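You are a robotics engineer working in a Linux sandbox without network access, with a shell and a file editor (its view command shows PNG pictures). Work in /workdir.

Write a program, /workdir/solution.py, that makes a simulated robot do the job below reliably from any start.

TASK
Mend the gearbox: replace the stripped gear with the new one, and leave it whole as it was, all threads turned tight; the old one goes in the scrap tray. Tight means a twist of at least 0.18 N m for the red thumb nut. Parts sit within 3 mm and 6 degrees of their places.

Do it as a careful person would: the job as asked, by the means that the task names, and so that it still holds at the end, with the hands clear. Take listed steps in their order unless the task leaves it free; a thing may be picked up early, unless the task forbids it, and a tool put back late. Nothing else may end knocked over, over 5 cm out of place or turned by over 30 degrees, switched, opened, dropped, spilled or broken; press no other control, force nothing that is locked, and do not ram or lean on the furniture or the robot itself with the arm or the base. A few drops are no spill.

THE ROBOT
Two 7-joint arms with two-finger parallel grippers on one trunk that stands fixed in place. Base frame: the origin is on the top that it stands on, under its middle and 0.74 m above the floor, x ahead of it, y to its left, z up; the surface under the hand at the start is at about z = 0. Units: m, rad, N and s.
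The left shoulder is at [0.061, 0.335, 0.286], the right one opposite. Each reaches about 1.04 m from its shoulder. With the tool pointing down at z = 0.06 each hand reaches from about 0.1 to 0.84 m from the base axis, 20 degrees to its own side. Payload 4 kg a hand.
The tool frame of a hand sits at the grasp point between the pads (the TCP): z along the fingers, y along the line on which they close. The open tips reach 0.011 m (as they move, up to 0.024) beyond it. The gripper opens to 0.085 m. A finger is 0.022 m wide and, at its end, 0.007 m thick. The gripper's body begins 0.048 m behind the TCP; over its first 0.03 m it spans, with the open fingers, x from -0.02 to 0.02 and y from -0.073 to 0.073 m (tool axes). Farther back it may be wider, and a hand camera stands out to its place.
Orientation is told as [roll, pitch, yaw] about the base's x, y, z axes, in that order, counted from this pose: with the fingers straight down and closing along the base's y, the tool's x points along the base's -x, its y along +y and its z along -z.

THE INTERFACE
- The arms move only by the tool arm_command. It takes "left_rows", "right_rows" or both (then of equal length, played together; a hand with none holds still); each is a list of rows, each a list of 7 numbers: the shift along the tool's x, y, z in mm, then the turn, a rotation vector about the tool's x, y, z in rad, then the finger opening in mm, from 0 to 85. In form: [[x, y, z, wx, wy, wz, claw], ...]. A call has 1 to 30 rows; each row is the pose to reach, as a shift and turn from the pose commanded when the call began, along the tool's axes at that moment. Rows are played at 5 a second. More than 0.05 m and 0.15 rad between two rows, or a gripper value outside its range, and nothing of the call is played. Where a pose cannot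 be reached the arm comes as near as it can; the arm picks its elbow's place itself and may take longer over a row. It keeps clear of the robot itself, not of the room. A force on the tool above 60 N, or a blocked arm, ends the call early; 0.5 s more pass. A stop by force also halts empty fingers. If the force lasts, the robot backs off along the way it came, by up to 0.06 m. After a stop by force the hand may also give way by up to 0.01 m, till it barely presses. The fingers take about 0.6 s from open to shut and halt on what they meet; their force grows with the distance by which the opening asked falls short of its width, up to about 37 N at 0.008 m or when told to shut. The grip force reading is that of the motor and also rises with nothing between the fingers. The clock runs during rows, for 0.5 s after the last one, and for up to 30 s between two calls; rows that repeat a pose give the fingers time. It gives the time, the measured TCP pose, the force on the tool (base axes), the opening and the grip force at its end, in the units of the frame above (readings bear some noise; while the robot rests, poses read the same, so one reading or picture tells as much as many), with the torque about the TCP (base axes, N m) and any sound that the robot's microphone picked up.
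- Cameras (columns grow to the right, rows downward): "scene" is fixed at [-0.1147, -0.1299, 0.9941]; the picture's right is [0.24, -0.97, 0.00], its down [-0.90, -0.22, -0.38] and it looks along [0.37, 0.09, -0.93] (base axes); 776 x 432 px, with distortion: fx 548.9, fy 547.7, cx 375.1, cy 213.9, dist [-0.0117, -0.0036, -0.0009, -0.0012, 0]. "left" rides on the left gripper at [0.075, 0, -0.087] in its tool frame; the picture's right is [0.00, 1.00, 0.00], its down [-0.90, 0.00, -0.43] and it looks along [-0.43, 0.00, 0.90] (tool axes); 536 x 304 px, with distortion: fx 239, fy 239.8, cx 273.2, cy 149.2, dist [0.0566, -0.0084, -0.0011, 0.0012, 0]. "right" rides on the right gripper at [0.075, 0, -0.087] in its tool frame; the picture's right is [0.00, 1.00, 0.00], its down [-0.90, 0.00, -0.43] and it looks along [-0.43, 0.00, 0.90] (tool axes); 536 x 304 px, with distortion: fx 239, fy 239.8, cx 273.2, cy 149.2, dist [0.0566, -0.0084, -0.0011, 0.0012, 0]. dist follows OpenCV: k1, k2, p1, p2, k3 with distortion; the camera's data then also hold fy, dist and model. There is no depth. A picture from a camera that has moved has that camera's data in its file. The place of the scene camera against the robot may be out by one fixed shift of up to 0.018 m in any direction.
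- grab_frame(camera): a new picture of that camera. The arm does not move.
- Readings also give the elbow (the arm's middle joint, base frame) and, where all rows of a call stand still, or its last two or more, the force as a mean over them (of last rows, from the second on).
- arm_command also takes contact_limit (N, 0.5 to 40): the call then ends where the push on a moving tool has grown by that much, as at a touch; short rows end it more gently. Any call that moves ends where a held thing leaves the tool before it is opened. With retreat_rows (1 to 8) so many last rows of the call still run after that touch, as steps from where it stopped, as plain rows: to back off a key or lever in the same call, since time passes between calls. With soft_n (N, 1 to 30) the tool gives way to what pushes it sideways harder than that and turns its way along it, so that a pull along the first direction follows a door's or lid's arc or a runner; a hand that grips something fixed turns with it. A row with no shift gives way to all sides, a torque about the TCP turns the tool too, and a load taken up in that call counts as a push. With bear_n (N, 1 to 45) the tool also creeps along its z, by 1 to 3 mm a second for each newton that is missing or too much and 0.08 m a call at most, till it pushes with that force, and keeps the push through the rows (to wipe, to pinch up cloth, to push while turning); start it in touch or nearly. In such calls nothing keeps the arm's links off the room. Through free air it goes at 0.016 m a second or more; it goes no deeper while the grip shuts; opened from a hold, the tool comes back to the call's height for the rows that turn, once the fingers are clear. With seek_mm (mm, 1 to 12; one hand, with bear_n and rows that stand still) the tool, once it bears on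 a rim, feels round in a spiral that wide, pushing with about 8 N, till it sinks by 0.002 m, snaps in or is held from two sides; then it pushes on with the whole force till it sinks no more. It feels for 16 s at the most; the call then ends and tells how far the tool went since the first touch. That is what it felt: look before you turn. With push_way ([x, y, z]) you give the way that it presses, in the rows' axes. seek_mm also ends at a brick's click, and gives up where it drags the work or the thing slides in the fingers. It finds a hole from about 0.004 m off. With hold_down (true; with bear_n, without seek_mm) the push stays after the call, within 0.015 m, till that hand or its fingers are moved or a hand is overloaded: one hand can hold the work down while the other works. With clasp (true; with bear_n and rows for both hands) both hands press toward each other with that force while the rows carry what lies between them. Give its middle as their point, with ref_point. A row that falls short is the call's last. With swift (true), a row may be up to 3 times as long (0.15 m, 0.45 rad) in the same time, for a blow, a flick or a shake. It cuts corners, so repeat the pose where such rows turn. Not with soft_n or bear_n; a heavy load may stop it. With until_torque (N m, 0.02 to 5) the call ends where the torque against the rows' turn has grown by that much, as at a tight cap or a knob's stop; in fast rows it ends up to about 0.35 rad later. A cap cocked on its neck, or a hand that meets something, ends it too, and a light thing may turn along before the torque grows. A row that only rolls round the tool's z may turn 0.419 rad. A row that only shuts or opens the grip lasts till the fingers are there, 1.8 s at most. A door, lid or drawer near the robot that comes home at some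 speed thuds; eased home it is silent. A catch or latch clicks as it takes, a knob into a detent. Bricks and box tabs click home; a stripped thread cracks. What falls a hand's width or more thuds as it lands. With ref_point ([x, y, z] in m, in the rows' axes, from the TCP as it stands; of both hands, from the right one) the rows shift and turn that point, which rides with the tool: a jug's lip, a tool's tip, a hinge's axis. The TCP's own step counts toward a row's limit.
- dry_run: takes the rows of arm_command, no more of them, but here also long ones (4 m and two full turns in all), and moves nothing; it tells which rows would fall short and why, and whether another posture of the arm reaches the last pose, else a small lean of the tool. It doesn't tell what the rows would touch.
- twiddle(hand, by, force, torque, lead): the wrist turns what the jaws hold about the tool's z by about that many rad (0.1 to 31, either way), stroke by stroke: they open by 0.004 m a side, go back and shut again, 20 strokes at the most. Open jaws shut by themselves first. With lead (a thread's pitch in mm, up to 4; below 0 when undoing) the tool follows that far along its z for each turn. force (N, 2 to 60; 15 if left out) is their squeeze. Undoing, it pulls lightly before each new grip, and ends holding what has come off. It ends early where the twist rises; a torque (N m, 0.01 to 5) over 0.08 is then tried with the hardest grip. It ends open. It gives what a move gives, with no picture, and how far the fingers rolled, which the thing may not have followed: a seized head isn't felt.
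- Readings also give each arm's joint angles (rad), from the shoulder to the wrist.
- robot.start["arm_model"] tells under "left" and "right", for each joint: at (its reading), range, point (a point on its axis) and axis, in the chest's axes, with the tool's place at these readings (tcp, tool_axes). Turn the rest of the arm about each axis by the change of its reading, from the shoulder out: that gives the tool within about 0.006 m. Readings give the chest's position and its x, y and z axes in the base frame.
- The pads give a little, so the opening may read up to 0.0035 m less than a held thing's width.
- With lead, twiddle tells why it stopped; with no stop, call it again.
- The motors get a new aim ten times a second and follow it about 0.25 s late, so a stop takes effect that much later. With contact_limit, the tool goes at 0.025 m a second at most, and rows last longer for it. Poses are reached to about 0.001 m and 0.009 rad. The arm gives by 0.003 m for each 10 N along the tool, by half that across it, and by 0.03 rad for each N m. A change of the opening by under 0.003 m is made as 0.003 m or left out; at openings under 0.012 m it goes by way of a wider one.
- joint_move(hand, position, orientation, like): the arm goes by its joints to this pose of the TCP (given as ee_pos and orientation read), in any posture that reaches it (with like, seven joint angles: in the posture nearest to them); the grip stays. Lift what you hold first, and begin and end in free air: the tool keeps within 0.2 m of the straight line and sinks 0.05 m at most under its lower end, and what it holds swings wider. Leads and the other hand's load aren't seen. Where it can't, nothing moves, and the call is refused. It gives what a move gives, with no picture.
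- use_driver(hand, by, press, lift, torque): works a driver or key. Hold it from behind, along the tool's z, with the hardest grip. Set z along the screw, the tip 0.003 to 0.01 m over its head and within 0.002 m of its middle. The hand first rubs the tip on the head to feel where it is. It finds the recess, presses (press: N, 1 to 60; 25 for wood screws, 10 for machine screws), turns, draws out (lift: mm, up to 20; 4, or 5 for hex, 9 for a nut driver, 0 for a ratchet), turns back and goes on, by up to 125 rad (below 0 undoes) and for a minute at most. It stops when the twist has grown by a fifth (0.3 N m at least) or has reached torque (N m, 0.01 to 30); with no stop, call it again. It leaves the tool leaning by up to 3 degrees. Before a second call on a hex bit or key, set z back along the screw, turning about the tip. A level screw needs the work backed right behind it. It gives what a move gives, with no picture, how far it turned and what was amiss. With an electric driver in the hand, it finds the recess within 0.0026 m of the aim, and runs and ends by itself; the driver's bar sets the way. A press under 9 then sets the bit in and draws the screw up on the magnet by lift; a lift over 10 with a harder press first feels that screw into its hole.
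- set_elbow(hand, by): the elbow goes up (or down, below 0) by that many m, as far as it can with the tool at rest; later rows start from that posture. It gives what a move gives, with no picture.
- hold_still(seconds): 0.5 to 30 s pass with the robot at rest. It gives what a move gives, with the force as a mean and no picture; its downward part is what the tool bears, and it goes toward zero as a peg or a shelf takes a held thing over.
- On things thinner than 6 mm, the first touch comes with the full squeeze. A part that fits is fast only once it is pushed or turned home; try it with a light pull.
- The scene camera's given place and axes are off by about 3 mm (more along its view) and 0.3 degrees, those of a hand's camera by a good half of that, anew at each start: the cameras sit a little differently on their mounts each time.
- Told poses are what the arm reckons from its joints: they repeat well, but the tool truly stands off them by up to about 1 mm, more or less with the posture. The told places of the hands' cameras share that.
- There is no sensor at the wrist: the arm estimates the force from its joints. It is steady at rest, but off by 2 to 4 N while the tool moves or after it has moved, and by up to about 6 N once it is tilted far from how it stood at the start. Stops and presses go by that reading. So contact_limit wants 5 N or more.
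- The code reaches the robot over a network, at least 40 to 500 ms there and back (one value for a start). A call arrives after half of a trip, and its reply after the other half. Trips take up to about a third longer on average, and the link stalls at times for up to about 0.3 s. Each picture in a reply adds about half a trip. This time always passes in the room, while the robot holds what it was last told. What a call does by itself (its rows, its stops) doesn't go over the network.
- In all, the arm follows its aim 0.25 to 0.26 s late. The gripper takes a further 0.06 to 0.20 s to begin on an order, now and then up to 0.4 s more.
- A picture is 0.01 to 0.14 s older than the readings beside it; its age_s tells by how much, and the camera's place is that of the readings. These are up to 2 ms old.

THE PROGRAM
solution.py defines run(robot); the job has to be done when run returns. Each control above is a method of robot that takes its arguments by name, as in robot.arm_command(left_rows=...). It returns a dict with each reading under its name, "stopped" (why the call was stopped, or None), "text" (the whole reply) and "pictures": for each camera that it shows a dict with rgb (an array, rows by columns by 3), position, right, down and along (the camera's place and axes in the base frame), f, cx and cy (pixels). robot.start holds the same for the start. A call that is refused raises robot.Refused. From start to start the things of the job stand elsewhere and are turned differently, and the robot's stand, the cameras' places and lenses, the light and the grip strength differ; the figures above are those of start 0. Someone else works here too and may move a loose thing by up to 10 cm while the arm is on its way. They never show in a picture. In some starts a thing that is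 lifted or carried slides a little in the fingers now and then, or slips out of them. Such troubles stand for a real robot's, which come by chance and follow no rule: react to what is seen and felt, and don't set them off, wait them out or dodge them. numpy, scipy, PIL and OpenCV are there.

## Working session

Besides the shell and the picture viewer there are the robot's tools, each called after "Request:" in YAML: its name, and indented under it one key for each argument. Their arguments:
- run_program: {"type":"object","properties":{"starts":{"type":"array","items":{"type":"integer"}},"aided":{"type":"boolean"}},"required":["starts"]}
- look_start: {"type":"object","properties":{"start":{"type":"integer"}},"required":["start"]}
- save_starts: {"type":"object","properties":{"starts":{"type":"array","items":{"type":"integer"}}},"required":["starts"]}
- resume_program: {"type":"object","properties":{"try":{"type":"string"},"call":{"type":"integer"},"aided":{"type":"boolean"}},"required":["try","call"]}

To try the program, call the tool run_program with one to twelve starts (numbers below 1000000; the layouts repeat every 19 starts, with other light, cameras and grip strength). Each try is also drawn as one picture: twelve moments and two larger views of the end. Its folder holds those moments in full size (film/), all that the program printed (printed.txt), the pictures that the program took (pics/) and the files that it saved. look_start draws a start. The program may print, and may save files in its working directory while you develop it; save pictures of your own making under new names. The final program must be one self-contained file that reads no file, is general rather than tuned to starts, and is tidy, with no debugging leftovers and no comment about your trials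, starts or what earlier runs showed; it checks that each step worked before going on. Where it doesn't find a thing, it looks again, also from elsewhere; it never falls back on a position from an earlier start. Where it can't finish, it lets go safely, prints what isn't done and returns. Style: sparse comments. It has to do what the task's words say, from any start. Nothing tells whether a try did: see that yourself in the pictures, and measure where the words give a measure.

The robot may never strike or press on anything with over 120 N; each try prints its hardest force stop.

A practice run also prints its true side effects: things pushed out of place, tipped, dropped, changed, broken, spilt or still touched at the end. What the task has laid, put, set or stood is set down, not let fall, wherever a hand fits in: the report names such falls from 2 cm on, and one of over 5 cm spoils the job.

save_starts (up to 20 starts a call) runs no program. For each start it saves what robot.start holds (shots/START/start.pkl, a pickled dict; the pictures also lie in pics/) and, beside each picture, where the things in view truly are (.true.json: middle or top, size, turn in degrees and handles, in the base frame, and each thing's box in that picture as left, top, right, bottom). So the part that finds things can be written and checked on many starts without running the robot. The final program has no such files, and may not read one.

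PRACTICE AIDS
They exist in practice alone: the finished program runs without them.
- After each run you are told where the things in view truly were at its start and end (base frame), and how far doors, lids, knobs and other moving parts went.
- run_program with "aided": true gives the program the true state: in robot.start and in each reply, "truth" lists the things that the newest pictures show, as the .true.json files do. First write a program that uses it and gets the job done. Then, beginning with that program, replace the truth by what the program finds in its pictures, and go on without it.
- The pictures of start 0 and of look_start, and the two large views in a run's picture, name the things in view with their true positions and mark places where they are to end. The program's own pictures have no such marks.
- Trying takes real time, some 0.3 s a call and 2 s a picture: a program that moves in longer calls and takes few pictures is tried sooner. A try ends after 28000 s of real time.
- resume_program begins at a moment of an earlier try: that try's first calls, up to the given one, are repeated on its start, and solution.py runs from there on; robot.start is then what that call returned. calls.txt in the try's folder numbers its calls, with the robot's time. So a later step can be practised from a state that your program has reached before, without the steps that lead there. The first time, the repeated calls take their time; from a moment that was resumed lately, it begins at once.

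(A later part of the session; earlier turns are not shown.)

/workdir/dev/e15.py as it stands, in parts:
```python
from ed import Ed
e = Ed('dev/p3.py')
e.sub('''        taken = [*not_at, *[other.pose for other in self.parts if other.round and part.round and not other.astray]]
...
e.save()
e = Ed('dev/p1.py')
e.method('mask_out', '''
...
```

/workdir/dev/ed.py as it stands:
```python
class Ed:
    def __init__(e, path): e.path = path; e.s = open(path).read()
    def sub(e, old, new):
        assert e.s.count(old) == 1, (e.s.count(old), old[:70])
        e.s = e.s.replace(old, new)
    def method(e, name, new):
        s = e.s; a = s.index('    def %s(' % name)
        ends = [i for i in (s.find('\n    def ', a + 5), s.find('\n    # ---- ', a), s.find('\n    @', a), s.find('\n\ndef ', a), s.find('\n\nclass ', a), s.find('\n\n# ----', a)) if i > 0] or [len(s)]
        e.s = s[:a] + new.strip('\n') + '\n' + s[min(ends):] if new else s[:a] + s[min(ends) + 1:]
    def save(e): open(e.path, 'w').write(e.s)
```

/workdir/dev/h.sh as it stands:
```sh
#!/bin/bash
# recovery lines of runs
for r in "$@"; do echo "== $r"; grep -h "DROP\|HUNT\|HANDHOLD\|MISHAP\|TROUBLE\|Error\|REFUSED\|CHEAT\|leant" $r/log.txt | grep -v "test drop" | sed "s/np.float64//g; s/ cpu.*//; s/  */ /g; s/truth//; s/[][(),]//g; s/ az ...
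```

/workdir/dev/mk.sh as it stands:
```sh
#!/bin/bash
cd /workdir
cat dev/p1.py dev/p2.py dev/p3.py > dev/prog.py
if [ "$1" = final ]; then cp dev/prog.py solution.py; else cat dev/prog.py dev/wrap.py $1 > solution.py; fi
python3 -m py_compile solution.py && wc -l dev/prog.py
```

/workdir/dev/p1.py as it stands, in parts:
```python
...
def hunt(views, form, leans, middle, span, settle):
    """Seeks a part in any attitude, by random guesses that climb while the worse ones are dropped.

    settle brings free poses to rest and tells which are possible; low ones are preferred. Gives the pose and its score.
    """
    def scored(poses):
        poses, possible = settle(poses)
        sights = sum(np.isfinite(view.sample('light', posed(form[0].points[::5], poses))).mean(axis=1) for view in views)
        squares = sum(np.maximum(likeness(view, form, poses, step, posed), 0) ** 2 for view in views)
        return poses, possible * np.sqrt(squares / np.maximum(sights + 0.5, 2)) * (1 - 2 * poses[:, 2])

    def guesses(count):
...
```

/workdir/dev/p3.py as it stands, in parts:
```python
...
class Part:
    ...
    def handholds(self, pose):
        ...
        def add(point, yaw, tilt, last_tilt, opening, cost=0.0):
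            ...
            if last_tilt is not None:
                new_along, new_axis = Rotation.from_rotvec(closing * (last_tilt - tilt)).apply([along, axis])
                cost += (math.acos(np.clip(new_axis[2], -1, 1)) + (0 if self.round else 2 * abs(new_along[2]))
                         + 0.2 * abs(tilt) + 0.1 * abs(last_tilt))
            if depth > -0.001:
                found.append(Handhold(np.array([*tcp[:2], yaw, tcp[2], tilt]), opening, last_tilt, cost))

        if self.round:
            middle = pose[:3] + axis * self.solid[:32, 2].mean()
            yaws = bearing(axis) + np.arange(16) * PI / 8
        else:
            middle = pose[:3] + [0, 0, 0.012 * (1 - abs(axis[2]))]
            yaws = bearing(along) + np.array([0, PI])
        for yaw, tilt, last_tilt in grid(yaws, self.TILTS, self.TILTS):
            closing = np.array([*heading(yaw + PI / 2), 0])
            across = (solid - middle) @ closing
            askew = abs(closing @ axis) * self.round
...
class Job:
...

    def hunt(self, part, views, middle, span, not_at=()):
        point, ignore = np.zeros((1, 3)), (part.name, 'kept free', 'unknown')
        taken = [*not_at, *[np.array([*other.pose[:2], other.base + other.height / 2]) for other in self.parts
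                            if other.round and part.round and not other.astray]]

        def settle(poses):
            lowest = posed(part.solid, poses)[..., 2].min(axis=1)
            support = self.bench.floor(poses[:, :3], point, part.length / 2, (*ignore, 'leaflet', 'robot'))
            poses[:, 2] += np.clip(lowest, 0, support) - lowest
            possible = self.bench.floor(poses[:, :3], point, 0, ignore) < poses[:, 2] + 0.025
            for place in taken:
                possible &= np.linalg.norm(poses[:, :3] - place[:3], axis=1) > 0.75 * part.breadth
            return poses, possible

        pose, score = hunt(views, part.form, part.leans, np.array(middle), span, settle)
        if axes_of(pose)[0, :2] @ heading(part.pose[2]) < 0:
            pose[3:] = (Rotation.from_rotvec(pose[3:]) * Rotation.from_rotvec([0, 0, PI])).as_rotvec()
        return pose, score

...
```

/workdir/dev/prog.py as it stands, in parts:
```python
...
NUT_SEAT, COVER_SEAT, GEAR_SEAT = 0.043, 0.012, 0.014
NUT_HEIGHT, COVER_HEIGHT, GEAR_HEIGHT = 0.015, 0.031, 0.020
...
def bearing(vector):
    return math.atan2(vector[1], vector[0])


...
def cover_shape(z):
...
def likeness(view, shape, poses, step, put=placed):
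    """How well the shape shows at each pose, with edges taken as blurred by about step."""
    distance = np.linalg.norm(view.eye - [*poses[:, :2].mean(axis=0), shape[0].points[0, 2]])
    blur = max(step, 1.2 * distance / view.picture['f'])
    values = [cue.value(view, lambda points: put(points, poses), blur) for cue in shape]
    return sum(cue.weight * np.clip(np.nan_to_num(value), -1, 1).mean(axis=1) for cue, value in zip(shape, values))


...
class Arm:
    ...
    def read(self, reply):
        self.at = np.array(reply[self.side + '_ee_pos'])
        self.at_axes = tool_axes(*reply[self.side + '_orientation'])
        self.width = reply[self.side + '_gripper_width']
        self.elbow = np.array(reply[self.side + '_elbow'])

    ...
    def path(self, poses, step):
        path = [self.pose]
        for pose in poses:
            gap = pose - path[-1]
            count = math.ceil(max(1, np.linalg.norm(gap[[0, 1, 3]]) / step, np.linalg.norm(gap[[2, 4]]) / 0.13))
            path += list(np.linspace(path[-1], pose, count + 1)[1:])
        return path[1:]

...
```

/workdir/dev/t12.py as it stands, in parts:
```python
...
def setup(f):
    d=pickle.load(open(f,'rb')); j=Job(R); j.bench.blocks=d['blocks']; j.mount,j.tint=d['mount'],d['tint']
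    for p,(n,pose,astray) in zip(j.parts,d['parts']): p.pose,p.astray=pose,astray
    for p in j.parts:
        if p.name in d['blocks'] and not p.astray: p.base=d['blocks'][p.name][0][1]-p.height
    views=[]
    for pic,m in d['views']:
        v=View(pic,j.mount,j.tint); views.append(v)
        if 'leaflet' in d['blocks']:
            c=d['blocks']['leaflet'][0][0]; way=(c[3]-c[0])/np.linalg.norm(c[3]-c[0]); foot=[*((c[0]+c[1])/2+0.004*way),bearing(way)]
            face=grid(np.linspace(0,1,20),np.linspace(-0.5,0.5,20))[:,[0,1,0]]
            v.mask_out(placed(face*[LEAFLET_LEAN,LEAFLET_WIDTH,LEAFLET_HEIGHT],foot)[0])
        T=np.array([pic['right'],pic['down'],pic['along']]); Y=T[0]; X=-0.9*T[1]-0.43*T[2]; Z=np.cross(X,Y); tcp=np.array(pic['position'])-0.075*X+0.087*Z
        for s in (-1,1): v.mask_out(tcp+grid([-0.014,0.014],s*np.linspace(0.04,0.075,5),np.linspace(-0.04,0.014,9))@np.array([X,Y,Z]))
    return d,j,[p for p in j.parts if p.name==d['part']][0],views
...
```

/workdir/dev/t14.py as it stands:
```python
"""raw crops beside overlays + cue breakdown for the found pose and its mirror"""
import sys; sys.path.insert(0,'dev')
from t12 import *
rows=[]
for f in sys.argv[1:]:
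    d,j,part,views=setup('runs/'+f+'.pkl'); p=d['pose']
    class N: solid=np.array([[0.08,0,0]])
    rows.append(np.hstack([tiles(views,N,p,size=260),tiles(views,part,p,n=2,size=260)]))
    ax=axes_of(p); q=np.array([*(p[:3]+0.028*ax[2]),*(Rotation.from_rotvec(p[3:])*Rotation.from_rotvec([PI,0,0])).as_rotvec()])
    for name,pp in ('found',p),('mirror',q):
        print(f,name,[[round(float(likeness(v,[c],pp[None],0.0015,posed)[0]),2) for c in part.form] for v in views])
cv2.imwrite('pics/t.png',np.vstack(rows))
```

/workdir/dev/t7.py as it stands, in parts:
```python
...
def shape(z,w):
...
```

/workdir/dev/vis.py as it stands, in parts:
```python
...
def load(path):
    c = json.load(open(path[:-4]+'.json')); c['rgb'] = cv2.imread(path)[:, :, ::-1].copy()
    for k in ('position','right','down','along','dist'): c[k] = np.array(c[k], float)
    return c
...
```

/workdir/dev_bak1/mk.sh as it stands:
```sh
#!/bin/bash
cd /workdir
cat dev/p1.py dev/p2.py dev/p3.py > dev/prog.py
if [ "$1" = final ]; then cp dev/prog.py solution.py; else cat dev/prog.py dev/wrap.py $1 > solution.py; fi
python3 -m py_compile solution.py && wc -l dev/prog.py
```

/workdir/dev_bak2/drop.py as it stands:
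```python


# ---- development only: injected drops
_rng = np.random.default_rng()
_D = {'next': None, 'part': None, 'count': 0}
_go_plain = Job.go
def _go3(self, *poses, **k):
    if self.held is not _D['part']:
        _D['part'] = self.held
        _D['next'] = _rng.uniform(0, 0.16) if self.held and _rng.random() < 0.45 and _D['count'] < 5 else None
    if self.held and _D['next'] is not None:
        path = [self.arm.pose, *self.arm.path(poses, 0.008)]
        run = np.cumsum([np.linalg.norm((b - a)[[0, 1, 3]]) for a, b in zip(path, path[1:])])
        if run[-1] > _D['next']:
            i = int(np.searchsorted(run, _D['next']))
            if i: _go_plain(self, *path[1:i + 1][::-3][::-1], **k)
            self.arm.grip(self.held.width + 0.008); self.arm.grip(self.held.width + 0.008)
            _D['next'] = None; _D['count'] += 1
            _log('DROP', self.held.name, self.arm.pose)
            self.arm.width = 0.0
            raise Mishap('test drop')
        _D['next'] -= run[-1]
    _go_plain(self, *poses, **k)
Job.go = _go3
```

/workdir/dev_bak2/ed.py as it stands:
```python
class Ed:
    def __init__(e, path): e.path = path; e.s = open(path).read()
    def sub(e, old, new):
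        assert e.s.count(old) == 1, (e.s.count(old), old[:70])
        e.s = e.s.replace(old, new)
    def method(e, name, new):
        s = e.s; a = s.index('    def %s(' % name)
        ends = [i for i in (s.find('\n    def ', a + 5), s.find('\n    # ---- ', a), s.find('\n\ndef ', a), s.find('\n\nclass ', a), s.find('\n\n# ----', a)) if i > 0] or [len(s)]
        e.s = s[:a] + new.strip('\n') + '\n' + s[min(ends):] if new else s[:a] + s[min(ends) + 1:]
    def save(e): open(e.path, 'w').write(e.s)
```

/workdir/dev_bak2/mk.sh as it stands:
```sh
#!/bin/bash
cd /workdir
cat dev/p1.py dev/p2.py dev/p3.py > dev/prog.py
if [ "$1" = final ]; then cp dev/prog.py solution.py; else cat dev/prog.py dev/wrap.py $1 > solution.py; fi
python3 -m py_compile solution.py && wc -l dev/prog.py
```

View /workdir/pics/t.png

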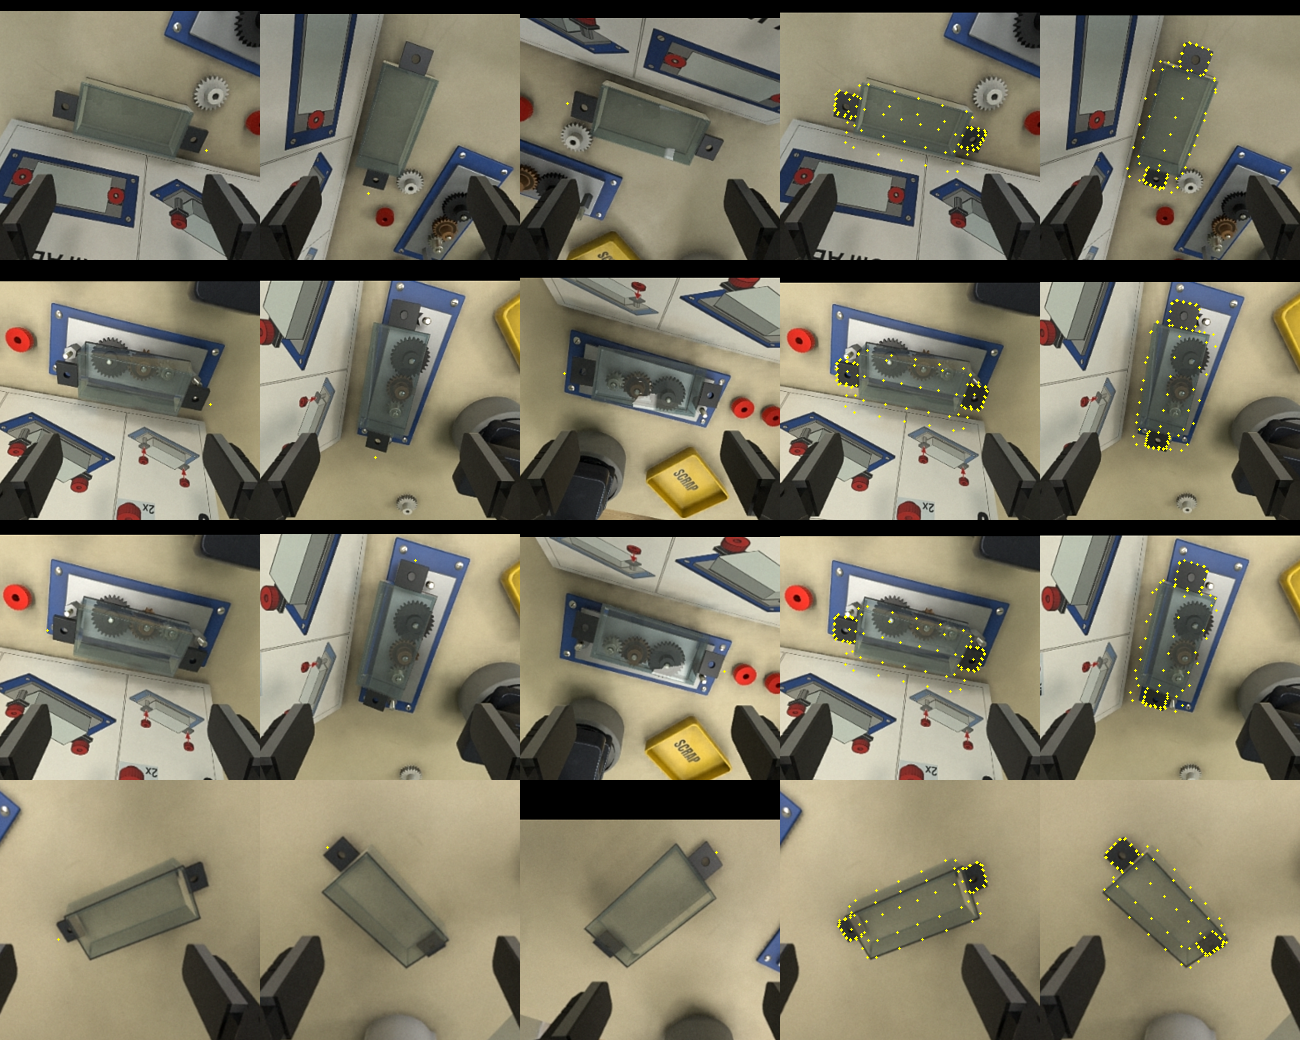

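```bash
cd /workdir; python3 - <<'E'
import sys; sys.path.insert(0,'dev')
from ed import Ed
e=Ed('dev/p1.py')
e.sub("settle brings free poses to rest and tells which are possible; low ones are preferred. Gives the pose and its score.","settle brings free poses to rest and tells how likely each is. Gives the pose and its score.")
e.sub("poses, possible = settle(poses)","poses, odds = settle(poses)")
e.sub("return poses, possible * np.sqrt(squares / np.maximum(sights + 0.5, 2)) * (1 - 2 * poses[:, 2])","return poses, odds * np.sqrt(squares / np.maximum(sights + 0.5, 2))")
e.save()
e=Ed('dev/p3.py')
e.sub("""            return poses, possible

""","""            overturned = Rotation.from_rotvec(poses[:, 3:]).as_matrix()[:, 2, 2] < -0.5
            return poses, possible * (1 - 2 * poses[:, 2]) * (1 - 0.15 * overturned * (part is self.cover))

""")
e.save()
E
python3 - <<'E' > /tmp/covers.txt
import glob,pickle
seen=set()
for f in sorted(glob.glob('/workdir/runs/03[0-9]_*/hunt*.pkl')):
    d=pickle.load(open(f,'rb'))
    if d['part']=='cover' and d['truth']:
        key=(f.split('/')[3],str(d['truth']),max(d['span']) if hasattr(d['span'],'__len__') else 0)
        if key not in seen: seen.add(key); print(f[14:-4])
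E
wc -l /tmp/covers.txt; timeout 570 python3 dev/t12.py $(cat /tmp/covers.txt) | sed 's/cover  *//; s/ [0-9.]*s$//' | cut -c1-90
```

```text
106 /tmp/covers.txt
030_2 14 wide lean  94 (  0) err [23.5 -3.1 16.3] score 0.68 (was 0.70)
030_2 15 near lean   1 (  0) err [ 0.6 -0.2 -0.6] score 0.60 (was 0.63)
030_2 22 near lean  17 ( 23) err [-0.3  0.4 -1.6] score 0.91 (was 0.83)
033_2 01 wide lean  90 ( 90) err [-0.3  1.1 -0.4] score 0.99 (was 1.04)
033_2 02 near lean  91 ( 90) err [-0.   0.6  0.7] score 0.62 (was 0.62)
033_2 03 near lean  92 ( 90) err [ 0.2 -0.   0.5] score 0.78 (was 0.78)
033_2 04 near lean  91 ( 90) err [ 0.3 -0.1  0.4] score 0.81 (was 0.81)
033_2 05 near lean  92 ( 90) err [0.4 0.2 0. ] score 0.76 (was 0.76)
033_2 06 near lean  92 ( 90) err [ 1.3 -0.3  0.9] score 0.70 (was 1.22)
033_2 08 wide lean 180 (180) err [-0.3 -0.3 -0.4] score 0.83 (was 0.98)
033_2 09 near lean 178 (180) err [-0.4 -0.   0.7] score 0.80 (was 0.94)
033_2 10 near lean 177 (177) err [0.2 1.2 2.1] score 0.68 (was 0.81)
033_2 11 near lean 177 (177) err [0.3 1.4 1.5] score 0.71 (was 0.84)
033_2 12 near lean 177 (177) err [-0.4  1.3  1.8] score 0.69 (was 0.82)
033_2 13 near lean 177 (177) err [-0.1  1.   1.5] score 0.70 (was 0.83)
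033_2 14 near lean 180 (180) err [0.4 0.5 0.7] score 0.69 (was 0.81)
033_2 15 near lean 180 (180) err [0.2 0.4 0.8] score 0.67 (was 0.79)
033_2 16 near lean 177 (177) err [-0.1  0.5  1.5] score 0.70 (was 0.82)
033_7 01 wide lean  12 ( 20) err [-0.  -3.4  7.3] score 0.56 (was 0.57)
033_7 02 near lean  20 ( 20) err [-0.7 -0.1  1. ] score 0.77 (was 0.77)
033_7 03 wide lean  20 ( 20) err [-1.2 -1.6  3.1] score 0.59 (was 0.56)
033_7 04 near lean  21 ( 20) err [-0.5 -0.3  2.1] score 0.76 (was 0.76)
033_7 05 near lean   4 (  0) err [-1.4 -0.5  1.3] score 0.89 (was 0.88)
033_7 06 wide lean   5 (  0) err [1.4 0.1 2.3] score 0.75 (was 0.89)
033_7 07 near lean   1 (  0) err [-0.5  0.2  0.4] score 0.85 (was 0.84)
033_7 08 wide lean  13 (  6) err [-0.5  0.2  4.5] score 0.74 (was 0.66)
033_7 09 near lean   1 (  6) err [ 0.7 -1.1  0.8] score 0.86 (was 0.84)
033_7 10 near lean   1 (  0) err [-0.9 -0.3  0.3] score 0.90 (was 0.89)
033_7 11 wide lean  12 (  6) err [-1.5 -0.6  6.1] score 0.71 (was 0.64)
033_7 12 near lean   2 (  6) err [ 0.6 -0.2  1.7] score 0.81 (was 0.78)
033_7 13 near lean   1 (  0) err [-0.5 -0.4  0.6] score 0.89 (was 0.87)
033_9 01 wide lean   6 (  0) err [-1.7 -0.3  5. ] score 0.87 (was 1.00)
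033_9 02 near lean   4 (  0) err [-0.8  0.1  1.3] score 0.93 (was 0.93)
033_9 03 wide lean  77 ( 79) err [0.8 0.2 3.1] score 0.68 (was 0.66)
033_9 04 near lean  79 ( 79) err [ 0.4 -0.3  1.4] score 0.79 (was 0.79)
033_9 05 wide lean  10 (  0) err [-1.9 -2.3  8.2] score 0.75 (was 0.86)
033_9 06 near lean   4 (  0) err [ 1.6 -0.6  1.5] score 0.86 (was 0.78)
033_9 07 near lean   5 (  0) err [-0.3 -0.5  2. ] score 0.88 (was 0.88)
033_9 08 wide lean 175 (174) err [0.3 0.4 2.3] score 0.66 (was 0.74)
033_9 09 near lean 174 (174) err [ 1.  -0.4  2.4] score 0.62 (was 0.71)
034_2 01 near lean 178 (180) err [-0.3 -0.   0.6] score 0.79 (was 0.93)
034_2 02 near lean  94 ( 90) err [1.9 1.5 0.6] score 0.79 (was 0.79)
034_2 03 near lean  93 ( 90) err [1.2 0.6 0.4] score 0.80 (was 0.80)
034_2 04 near lean  91 ( 90) err [ 0.8  0.7 -0.1] score 0.76 (was 0.76)
034_2 05 near lean  91 ( 90) err [0.3 0.1 0.1] score 0.73 (was 0.73)
034_2 06 near lean  93 ( 90) err [1.6 0.5 0.3] score 0.72 (was 0.72)
034_2 07 near lean  93 ( 90) err [1.5 0.5 0.2] score 0.72 (was 0.72)
034_2 08 near lean  93 ( 90) err [0.5 0.2 0.3] score 0.73 (was 0.73)
034_2 09 near lean  93 ( 90) err [1.  0.4 0.7] score 0.87 (was 0.88)
035_2 01 near lean 178 (180) err [-0.4  0.   0.6] score 0.79 (was 0.93)
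035_2 02 near lean  94 ( 90) err [1.3 0.9 0.8] score 0.80 (was 0.81)
035_2 03 near lean   0 (  0) err [ 0.6 -0.  -0.4] score 0.88 (was 0.88)
036_2 01 near lean  98 ( 90) err [-0.3  2.   3.9] score 0.77 (was 0.76)
036_2 02 near lean 167 (166) err [0.2 0.3 2. ] score 0.90 (was 1.06)
037_2 01 near lean  91 ( 90) err [0.7 0.1 0.1] score 0.78 (was 0.78)
037_2 02 near lean  91 ( 90) err [-0.3  0.7  0.2] score 0.71 (was 0.71)
037_2 03 near lean   0 (  0) err [ 0.1 -0.3 -0. ] score 0.86 (was 0.86)
038_1 01 wide lean 178 (180) err [0.3 0.9 2.3] score 0.86 (was 1.01)
038_1 02 near lean 179 (180) err [-0.2  0.4  2.1] score 0.72 (was 0.84)
038_1 03 near lean  93 ( 90) err [-1.1  0.   0.9] score 0.91 (was 0.91)
038_1 04 near lean   4 (  0) err [-0.8 -0.5  1.3] score 0.94 (was 0.94)
038_1 05 wide lean   8 (  0) err [1.5 0.  3.3] score 1.07 (was 1.07)
038_1 06 near lean   5 (  0) err [-1.7  0.9  1.7] score 0.94 (was 0.94)
038_1 07 wide lean   4 (  0) err [0.6 0.6 1.3] score 1.08 (was 1.08)
038_1 08 near lean   4 (  0) err [-1.6  0.2  1.4] score 0.91 (was 0.91)
038_12 01 wide lean   4 ( 13) err [ 2.8  0.6 -0.4] score 0.71 (was 0.72)
038_12 02 near lean   5 ( 13) err [ 2.5  0.8 -0.4] score 0.65 (was 0.69)
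038_12 04 near lean   2 ( 14) err [ 3.9 -0.  -2.2] score 0.59 (was 0.63)
038_12 05 wide lean   6 ( 14) err [  4.7 -19.1  23.2] score 0.54 (was 0.60)
038_12 14 near lean   0 ( 13) err [ 3.1  0.4 -1.3] score 0.60 (was 0.61)
038_12 15 wide lean   3 ( 13) err [ 3.   0.6 -3.5] score 0.65 (was 0.68)
038_12 24 near lean   0 ( 12) err [2.3 0.4 0.6] score 0.65 (was 0.67)
038_12 25 near lean   0 ( 13) err [2.6 0.9 1.3] score 0.65 (was 0.65)
038_12 26 wide lean   5 ( 13) err [  4.3 -17.3  21.9] score 0.63 (was 0.70)
038_12 29 near lean   1 ( 12) err [ 2.5  0.3 -0.1] score 0.66 (was 0.68)
038_16 01 wide lean  24 ( 28) err [-0.7  1.9 -2.8] score 0.82 (was 0.82)
038_16 02 near lean  27 ( 28) err [-0.6  1.2 -0.8] score 0.94 (was 0.94)
038_16 03 wide lean  28 ( 29) err [-1.3  1.  -2.4] score 0.84 (was 0.84)
038_16 04 near lean  28 ( 29) err [-1.   0.7 -1. ] score 0.94 (was 0.94)
038_16 05 wide lean  13 ( 14) err [-0.1  1.5 -0.5] score 0.86 (was 0.86)
038_16 06 near lean  14 ( 14) err [0.  1.2 0.5] score 0.86 (was 0.86)
038_16 07 wide lean   2 (  0) err [-0.2  1.2  0.6] score 0.83 (was 0.84)
038_16 08 near lean   5 (  0) err [-0.7  0.6  1.8] score 0.74 (was 0.74)
038_16 09 near lean   0 (  0) err [-0.6  1.1 -0.3] score 0.84 (was 0.84)
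038_16 10 wide lean   2 (  5) err [-0.2  1.3 -0.1] score 0.88 (was 0.88)
038_16 11 near lean   7 (  5) err [-0.8  1.6  0.9] score 0.88 (was 0.88)
038_16 12 near lean   0 (  0) err [-0.4  1.6 -0.4] score 0.88 (was 0.88)
038_18 01 wide lean  11 (  0) err [ 0.   6.6 -0.6] score 0.62 (was 0.66)
038_18 02 near lean  20 (  0) err [-2.5 -0.5  5.6] score 0.46 (was 0.56)
038_18 09 near lean   3 (  0) err [-1.1 -0.3  0.8] score 0.90 (was 0.89)
038_18 10 wide lean  89 ( 90) err [-0.2  1.1  2.5] score 0.82 (was 0.82)
038_18 11 near lean  91 ( 90) err [-0.2  0.4  0.9] score 0.71 (was 0.70)
038_18 12 near lean  91 ( 90) err [-1.3 -0.7  0.2] score 0.79 (was 0.78)
038_18 13 near lean   1 (  0) err [-0.1  0.   0.2] score 0.94 (was 0.94)
038_18 14 wide lean   0 (  0) err [-1.2 -0.7 -0.3] score 1.09 (was 1.09)
038_18 15 near lean   0 (  0) err [-0.5 -0.1 -0.1] score 0.99 (was 0.99)
038_3 01 wide lean  10 (  0) err [ 0.8 -2.5  6.7] score 0.87 (was 0.87)
038_3 02 near lean   1 (  0) err [-0.1  0.1  0. ] score 0.82 (was 0.84)
038_7 01 wide lean  13 ( 14) err [-0.   1.1  0.6] score 0.68 (was 0.71)
038_7 02 near lean  15 ( 14) err [-0.3  0.9  1.9] score 0.80 (was 0.80)
038_7 03 near lean   3 (  0) err [-0.7  0.1  1. ] score 0.88 (was 0.88)
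038_7 04 wide lean   3 (  0) err [0.7 0.2 1.8] score 0.74 (was 0.75)
038_7 05 near lean   4 (  0) err [-1.5  0.1  1.4] score 0.89 (was 0.89)
038_7 06 wide lean   3 (  6) err [ 0.9 -2.4  5.3] score 0.79 (was 0.79)
038_7 07 near lean   4 (  6) err [-0.6 -0.4  0.8] score 0.90 (was 0.89)
038_7 09 near lean   0 (  0) err [-0.2 -0.3  0.7] score 0.92 (was 0.92)
```

```bash
cd /workdir; N=30 dev/h.sh runs/038_start18 runs/038_start16 | cut -c1-130; grep -B4 "did not get" runs/038_start12/log.txt | cut -c1-330
```

```text
== runs/038_start18
175 DROP cover  0.190 -0.044 1.573 0.107 0. 
182 HUNT wide cover  0.19 -0.044 0.024 lean 2 score 0.66  0.19 -0.045 0.028 -90.0 0 err  0. 0.9 -3.3
192 HUNT near cover  0.189 -0.045 0.028 lean 3 score 0.56  0.19 -0.045 0.028 -90.0 0 err -0.4 -0.3 0.1
192 HUNT wide cover  0.185 -0.050 0.065 lean 157 score 0.58  0.19 -0.045 0.028 -90.0 0 err -4.5 -5.1 37.8
203 HUNT near cover  0.189 -0.045 0.029  lean 5 score 0.52  0.19 -0.045 0.028 -90.0 0 err -0.9 -0.2 1. 
214 HUNT wide cover  0.189 -0.000 0.027 lean 171 score 0.43  0.19 -0.045 0.028 -90.0 0 err -0.2 44.6 -0.8
224 HUNT near cover  0.196 -0.058 0.046  lean 170 score 0.44  0.19 -0.045 0.028 -90.0 0 err  6.7 -13.9 18. 
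224 HUNT wide cover  0.013 -0.041 0.075  lean 101 score 0.49  0.19 -0.045 0.028 -90.0 0 err -176.4 3.8 47. 
237 HUNT near cover  0.000 -0.083 0.042 lean 79 score 0.44  0.19 -0.045 0.028 -90.0 0 err -189.2 -38.8 14.1
238 HANDHOLD cover  0.189 -0.045 1.578 0.047 0.  open 0.072 last 0.0 cost 0.05 failed 0
263 HUNT near cover  0.264 -0.160 0.017 lean 3 score 0.89  0.266 -0.16 0.016 -106.0 0 err -1.1 -0.4 1.1
336 DROP cover  0.216 -0.099 1.471 0.107 0. 
343 HUNT wide cover  0.291 -0.093 0.031 lean 88 score 0.82  0.292 -0.095 0.028 -101.0 90 err -0.2 1.2 3.3
352 HUNT near cover  0.291 -0.094 0.028 lean 90 score 0.70  0.292 -0.095 0.028 -101.0 90 err -0.2 0.3 0.8
353 HANDHOLD cover  0.291 -0.094 1.368 0.059 0.  open 0.044 last 0.0 cost 1.60 failed 0
377 HUNT near cover 0.324 0.229 0.028 lean 92 score 0.78  0.326 0.23 0.028 -45.0 90 err -1.3 -0.7 0.2
378 HANDHOLD cover 0.282 0.187 3.927 0.054 0.85  open 0.048 last None cost 0.00 failed 0
403 HUNT near cover 0.304 0.207 0.016 lean 1 score 0.94  0.304 0.208 0.016 -45.0 0 err -0. -0.1 0.1
414 DROP cover 0.295 0.190 1.601 0.097 0. 
422 HUNT wide cover 0.303 0.196 0.015 lean 0 score 1.09  0.305 0.197 0.016 -97.0 0 err -1.1 -0.7 -0.4
433 HUNT near cover 0.304 0.196 0.015 lean 0 score 0.99  0.305 0.197 0.016 -97.0 0 err -0.3 -0.1 -0.2
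== runs/038_start16
173 DROP cover  0.204 -0.067 1.679 0.107 0. 
180 HUNT wide cover  0.222 -0.061 0.031 lean 24 score 0.82  0.223 -0.063 0.034 -55.0 28 err -0.8 1.7 -2.6
190 HUNT near cover  0.222 -0.061 0.032 lean 26 score 0.94  0.223 -0.063 0.034 -55.0 28 err -0.7 1.3 -1.1
191 HANDHOLD cover  0.222 -0.061 2.177 0.053 0.  open 0.076 last 0.0 cost 0.76 failed 0
203 HUNT wide cover  0.232 -0.048 0.029 lean 27 score 0.84  0.234 -0.05 0.033 -49.0 29 err -1.1 1.4 -3.2
212 HUNT near cover  0.232 -0.049 0.032  lean 28 score 0.94  0.234 -0.05 0.033 -49.0 29 err -1.1 0.8 -1. 
213 HANDHOLD cover  0.232 -0.049 2.295 0.052 0.  open 0.076 last 0.0 cost 0.68 failed 0
225 HUNT wide cover  0.236 -0.008 0.028 lean 13 score 0.86  0.237 -0.01 0.029 -1.0 14 err -0.1 1.5 -0.5
234 HUNT near cover  0.236 -0.008 0.029 lean 14 score 0.86  0.237 -0.01 0.029 -1.0 14 err -0.1 1.2 0.4
235 HANDHOLD cover  0.236 -0.008 3.129 0.048 0.  open 0.068 last 0.3 cost 0.18 failed 0
248 DROP cover  0.266 -0.005 2.201 0.091 0.214
255 HUNT wide cover  0.276 -0.005 0.016 lean 2 score 0.84  0.277 -0.007 0.016 -58.0 0 err -0.2 1.1 0.4
265 HUNT near cover  0.276 -0.006 0.017 lean 4 score 0.74  0.277 -0.007 0.016 -58.0 0 err -0.6 0.6 1.5
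266 HANDHOLD cover  0.276 -0.006 2.135 0.036 0.  open 0.072 last 0.0 cost 0.07 failed 0
287 HUNT near cover  0.280 -0.009 0.015 lean 0 score 0.84  0.281 -0.011 0.016 -75.0 0 err -0.6 1.1 -0.4
337 DROP cover  0.28 -0.010 1.836 0.083 0. 
344 HUNT wide cover  0.266 -0.002 0.015 lean 0 score 0.88  0.266 -0.005 0.018 -60.0 5 err  0.4 2.4 -2.3
355 HUNT near cover  0.265 -0.003 0.018 lean 7 score 0.88  0.266 -0.005 0.018 -60.0 5 err -0.8 1.6 0.8
356 HANDHOLD cover  0.265 -0.003 2.089 0.037 0.  open 0.072 last 0.0 cost 0.13 failed 0
377 HUNT near cover  0.282 -0.025 0.015 lean 0 score 0.88  0.283 -0.027 0.016 -90.0 0 err -0.4 1.6 -0.4
```

```bash
cd /workdir; cat > dev/t15.py <<'E'
import sys; sys.path.insert(0,'dev')
from t12 import *
np.set_printoptions(precision=2)
for f in sys.argv[1:]:
    d,j,part,views=setup('runs/'+f+'.pkl')
    c=d['blocks']['gearbox'][0][0]; box=np.array([*c.mean(axis=0),bearing(c[3]-c[0])])
    if not d['truth'] or np.linalg.norm(d['truth'][0][0][:2]-box[:2])>0.1: continue
    q=np.array([*box[:2],COVER_SEAT+COVER_HEIGHT/2,0,0,box[2]])
    s=[round(float(likeness(v,part.form,q[None],0.0012,posed)[0]),2) for v in views]
    s2=[round(float(likeness(v,cover_shape(COVER_SEAT),box[None],0.0012)[0]),2) for v in views]
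    print(f[:3],f[9:].replace('/hunt',' '),'wide' if np.max(d['span'])>0.1 else 'near','off',np.round(np.linalg.norm(d['truth'][0][0]-q[:3])*1000),d['truth'][0][2],s,s2)
E
python3 dev/t15.py $(cat /tmp/covers.txt | grep -v "03[4-7]_") 038_start18/hunt0{3,4,6} | head -60; python3 dev/t14.py 038_start18/hunt02 038_start18/hunt04
```

```text
030 2 14 wide off 1.0 0 [0.16, 0.61, 0.71] [0.12, 0.43, 0.5]
030 2 15 near off 1.0 0 [0.66, 0.64, 0.6] [0.64, 0.55, 0.67]
033 7 01 wide off 84.0 20 [0.02, 0.1, 0.17] [0.01, 0.19, 0.05]
033 7 02 near off 84.0 20 [0.24, 0.17, 0.07] [0.28, 0.03, 0.11]
033 7 03 wide off 84.0 20 [-0.03, 0.09, 0.16] [-0.05, 0.18, 0.06]
033 7 04 near off 84.0 20 [0.24, 0.12, 0.06] [0.28, 0.03, 0.09]
038 12 01 wide off 17.0 13 [-0.0, 0.24, 0.21] [0.0, 0.12, 0.08]
038 12 02 near off 17.0 13 [0.23, 0.0, 0.18] [0.17, -0.09, 0.06]
038 12 04 near off 17.0 14 [0.19, -0.02, 0.16] [0.17, 0.02, 0.13]
038 12 05 wide off 17.0 14 [0.08, 0.24, 0.29] [0.03, 0.27, 0.13]
038 12 14 near off 16.0 13 [0.19, -0.02, 0.18] [0.17, 0.02, 0.09]
038 12 15 wide off 16.0 13 [0.07, 0.25, 0.34] [0.05, 0.32, 0.19]
038 12 24 near off 15.0 12 [0.19, -0.02, 0.19] [0.2, 0.05, 0.1]
038 12 25 near off 15.0 13 [0.19, -0.0, 0.2] [0.18, 0.02, 0.11]
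038 12 26 wide off 15.0 13 [0.08, 0.22, 0.34] [0.05, 0.25, 0.2]
038 12 29 near off 15.0 12 [0.17, 0.01, 0.19] [0.21, 0.02, 0.11]
038 16 01 wide off 46.0 28 [-0.06, 0.17, 0.4] [0.0, -0.08, 0.15]
038 16 02 near off 46.0 28 [0.1, 0.18, 0.14] [0.15, 0.25, -0.02]
038 16 03 wide off 62.0 29 [-0.04, 0.21, 0.42] [-0.02, -0.05, 0.16]
038 16 04 near off 62.0 29 [0.17, 0.2, 0.12] [0.21, 0.15, -0.06]
038 16 05 wide off 96.0 14 [0.01, 0.21, 0.38] [0.06, -0.03, 0.06]
038 16 06 near off 96.0 14 [0.14, 0.1, 0.03] [0.08, 0.08, -0.07]
038 18 01 wide off 1.0 0 [0.3, 0.81, 0.69] [0.25, 0.73, 0.35]
038 18 02 near off 1.0 0 [0.67, 0.47, 0.56] [0.85, 0.54, 0.76]
038 18 03 wide off 1.0 0 [0.3, 0.81, 0.69] [0.25, 0.73, 0.35]
038 18 04 near off 1.0 0 [0.54, 0.56, 0.43] [0.85, 0.58, 0.57]
038 18 06 near off 1.0 0 [0.62, 0.21, 0.42] [0.85, 0.31, 0.52]
038_start18/hunt02 found [[0.19, 0.34, 0.11, 0.18], [0.0, 0.4, 0.03, 0.16], [0.05, 0.4, 0.06, 0.19]]
038_start18/hunt02 mirror [[0.09, 0.34, -0.01, 0.19], [0.09, 0.4, -0.1, 0.17], [0.08, 0.4, -0.01, 0.19]]
038_start18/hunt04 found [[0.14, 0.31, 0.03, 0.17], [0.12, 0.35, 0.0, 0.16], [0.07, 0.26, 0.01, 0.18]]
038_start18/hunt04 mirror [[0.03, 0.31, 0.01, 0.19], [-0.13, 0.35, 0.11, 0.16], [0.1, 0.26, -0.01, 0.18]]
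```

View /workdir/pics/t.png

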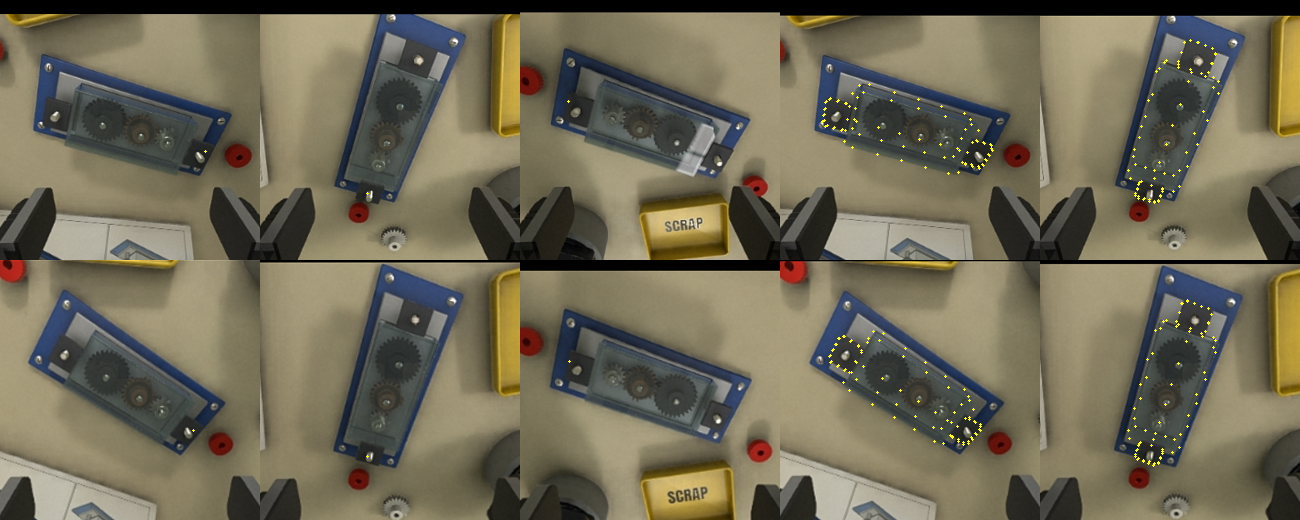

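```bash
cd /workdir; python3 - <<'E'
import sys; sys.path.insert(0,'dev')
from ed import Ed
e=Ed('dev/p3.py')
e.sub("""    def hunt(self, part, views, middle, span, not_at=()):
""","""    def hunt(self, part, views, middle, span, not_at=()):
        if part is self.cover and any(likeness(view, part.shape(COVER_SEAT), self.box[None], 0.0012)[0] > part.sure
                                      for view in views):
            return np.array([*self.box[:2], COVER_SEAT + COVER_HEIGHT / 2, 0, 0, self.box[2]]), 1.0
""")
e.sub("axis * self.solid[:32, 2].mean()","axis * self.solid[:32, 2].mean()")
e.save()
s=open('dev/t12.py').read()
s=s.replace("    views=[]\n    for pic","    c=d['blocks']['gearbox'][0][0]; j.box=np.array([*c.mean(axis=0),bearing(c[3]-c[0])])\n    views=[]\n    for pic")
open('dev/t12.py','w').write(s)
E
grep -n "did not get" runs/038_start12/log.txt | head -3; grep -n "MISHAP" runs/038_start12/log.txt | head; grep -n "stopped in row\|out of reach" runs/038_start12/log.txt | grep -v "force on the tool changed" | cut -c1-300 | head; grep -B6 "slipped out" runs/038_start16/log.txt | cut -c1-220
```

```text
56:[176 358] MISHAP taking the cover off : test drop
```

```bash
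cd /workdir; grep -v "travel\|  fit\|HUNT\|dry:" runs/038_start12/log.txt | sed -n 30,62p | cut -c1-170; echo; grep -v "travel\|  fit\|HUNT\|dry:" runs/038_start16/log.txt | grep -A14 -m1 "DROP" | cut -c1-250
```

```text
[169 348] lower 0.042499999999999996 -> -0.0005999999999999964  cpu 0.0
[170 350] pick cover -> None (array([ 0.1399, -0.0622,  1.5739,  0.0423,  0.    ]), 0.0553) cpu 0.3
[172 352] free_place cover -> [0.28   0.17   3.1416]  cpu 0.4
[176 358] DROP cover [ 0.1451 -0.0523  1.5728  0.107   0.    ]
[176 358] MISHAP taking the cover off : test drop
[197 387] HANDHOLD cover [ 0.1568 -0.0522  1.6242  0.0815 -0.39  ] open 0.072 last -0.39 cost 3.31 failed 0 cpu 0.8
[205 406]   cmd {'contact_limit': 8} [0.1568, -0.0522, 0.0812] 1.625 f [-0.1, -0.3, 0.4] tz 0.14 w 0.0721 
[205 406] lower 0.08146318453933357 -> -0.00026318453933357744  cpu 0.0
[206 408] STRAY_HOLD w 0.0 offset [ 0.0072 -0.     -0.0388] then [-0.0569 -0.0034  1.5708  0.0409 -0.52  ] 1.0
[225 428] HANDHOLD cover [ 0.1572 -0.0394  1.6249  0.0814  0.3   ] open 0.068 last 0.3 cost 3.31 failed 1 cpu 0.9
[233 446]   cmd {'contact_limit': 8} [0.157, -0.0396, 0.0805] 1.63 f [0.8, 2.1, 0.3] tz -0.03 w 0.0683 
[233 446] lower 0.08141488021412337 -> -0.0009148802141233647  cpu 0.0
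[234 447] STRAY_HOLD w 0.0 offset [-0.0056 -0.     -0.0397] then [ 0.0568 -0.0034 -4.7124  0.0492 -0.52  ] 1.0
[279 527] HANDHOLD cover [ 0.1602 -0.0469  1.5561  0.0772  0.    ] open 0.072 last 0.0 cost 3.08 failed 2 cpu 0.8
[281 540]   cmd {'contact_limit': 8} [0.1599, -0.0468, 0.077] 1.557 f [0.8, 1.3, 0.3] tz -0.08 w 0.0721 
[281 540] lower 0.07724853980295945 -> -0.0002485398029594549  cpu 0.0
[282 542] STRAY_HOLD w 0.0 offset [ 0.      0.     -0.0363] then [ 0.057   0.0034 -1.5708  0.0407 -0.52  ] 1.0
[324 617] HANDHOLD cover [ 0.16   -0.0563  1.5545  0.0743 -0.52  ] open 0.072 last -0.52 cost 3.25 failed 3 cpu 0.4
[332 635]   cmd {'contact_limit': 8} [0.1601, -0.0565, 0.074] 1.557 f [-0.2, -1.9, 0.5] tz -0.1 w 0.0721 
[332 635] lower 0.07427482215708903 -> -0.00027482215708903024  cpu 0.0
[333 637] STRAY_HOLD w 0.0 offset [ 0.0094  0.     -0.0416] then [ 0.057   0.0034 -1.5708  0.0405 -0.52  ] 1.0
[380 720] HANDHOLD cover [ 0.1578 -0.0474  1.5622  0.0772  0.    ] open 0.068 last 0.0 cost 3.14 failed 4 cpu 0.2
[382 733]   cmd {'contact_limit': 8} [0.1582, -0.0471, 0.0771] 1.562 f [-2.2, -0.2, -0.5] tz 0.0 w 0.068 
[382 733] lower 0.07724997260019148 -> -0.00014997260019147807  cpu 0.0
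[383 735] STRAY_HOLD w 0.0 offset [ 0.     0.    -0.035] then [ 0.057  -0.0034 -4.7124  0.0399 -0.52  ] 1.0
[424 810] HANDHOLD cover [ 0.159  -0.0564  1.5584  0.0753 -0.52  ] open 0.072 last -0.52 cost 3.22 failed 5 cpu 1.2
[432 828]   cmd {'contact_limit': 8} [0.1589, -0.0564, 0.0752] 1.561 f [-1.2, 1.0, 1.4] tz 0.24 w 0.0721 
[432 828] lower 0.07526993896948769 -> -6.993896948769007e-05  cpu 0.0
[433 830] STRAY_HOLD w 0.0 offset [ 0.0094  0.     -0.0347] then [ 0.057   0.0034  4.7124  0.0412 -0.52  ] 1.0
[452 850] HANDHOLD cover [ 0.1561 -0.0551  1.5728  0.0772 -0.39  ] open 0.068 last -0.39 cost 3.26 failed 6 cpu 0.8
[460 868]   cmd {'contact_limit': 8} [0.156, -0.0549, 0.0774] 1.574 f [-0.1, 1.5, 0.9] tz -0.03 w 0.0683 
[460 868] lower 0.07715116788716439 -> 0.00024883211283560636  cpu 0.0
[461 870] STRAY_HOLD w 0.0 offset [ 0.0072 -0.     -0.0348] then [-0.057  -0.0034  1.5708  0.0395 -0.52  ] 1.0

[173 333] DROP cover [ 0.2048 -0.0678  1.6793  0.1071  0.    ]
[173 333] MISHAP taking the cover off : test drop
[191 360] HANDHOLD cover [ 0.2223 -0.0617  2.1777  0.0531  0.    ] open 0.076 last 0.0 cost 0.76 failed 0 cpu 0.0
[193 372]   cmd {'contact_limit': 8} [0.2222, -0.0619, 0.0531] 2.176 f [-0.1, -2.0, 0.3] tz 0.08 w 0.076 
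[193 372] lower 0.053107902944918975 -> -7.902944918973531e-06  cpu 0.0
[194 374] STRAY_HOLD w 0.0484 offset [ 0.      0.     -0.0615] then [0.     0.     3.1416 0.053  0.    ] -0.2
[195 375] comes_up -> True  cpu 0.0
[196 377]   cmd {} [0.2237, -0.0636, 0.0835] 2.175 f [-0.4, -1.7, 0.9] tz 0.04 w 0.0 stopped in row 5 (left hand): the held thing left the tool; the commanded pose is now the measured one
[213 404] HANDHOLD cover [ 0.2329 -0.0492  2.2957  0.0524  0.    ] open 0.076 last 0.0 cost 0.68 failed 0 cpu 0.0
[215 415]   cmd {'contact_limit': 8} [0.2321, -0.0495, 0.0525] 2.297 f [-1.2, -3.7, 0.4] tz 0.18 w 0.0764 
[215 415] lower 0.05236843560231268 -> 0.00013156439768732126  cpu 0.0
[216 416] STRAY_HOLD w 0.0437 offset [-0.      0.     -0.0601] then [ 0.0072  0.      3.1416  0.05   -0.39  ] -0.52
[217 418] comes_up -> True  cpu 0.0
[218 419]   cmd {} [0.233, -0.0497, 0.0776] 2.3 f [0.5, -4.5, -0.4] tz 0.0 w 0.0 stopped in row 5 (left hand): the held thing left the tool; the commanded pose is now the measured one
[235 448] HANDHOLD cover [ 0.2369 -0.0088  3.1291  0.0488  0.    ] open 0.068 last 0.3 cost 0.18 failed 0 cpu 0.0
```

```bash
cd /workdir; mkdir -p dev_bak3; cp dev/p[123].py dev_bak3/; dev/mk.sh "dev/drop.py"
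```

```text
1491 dev/prog.py
```

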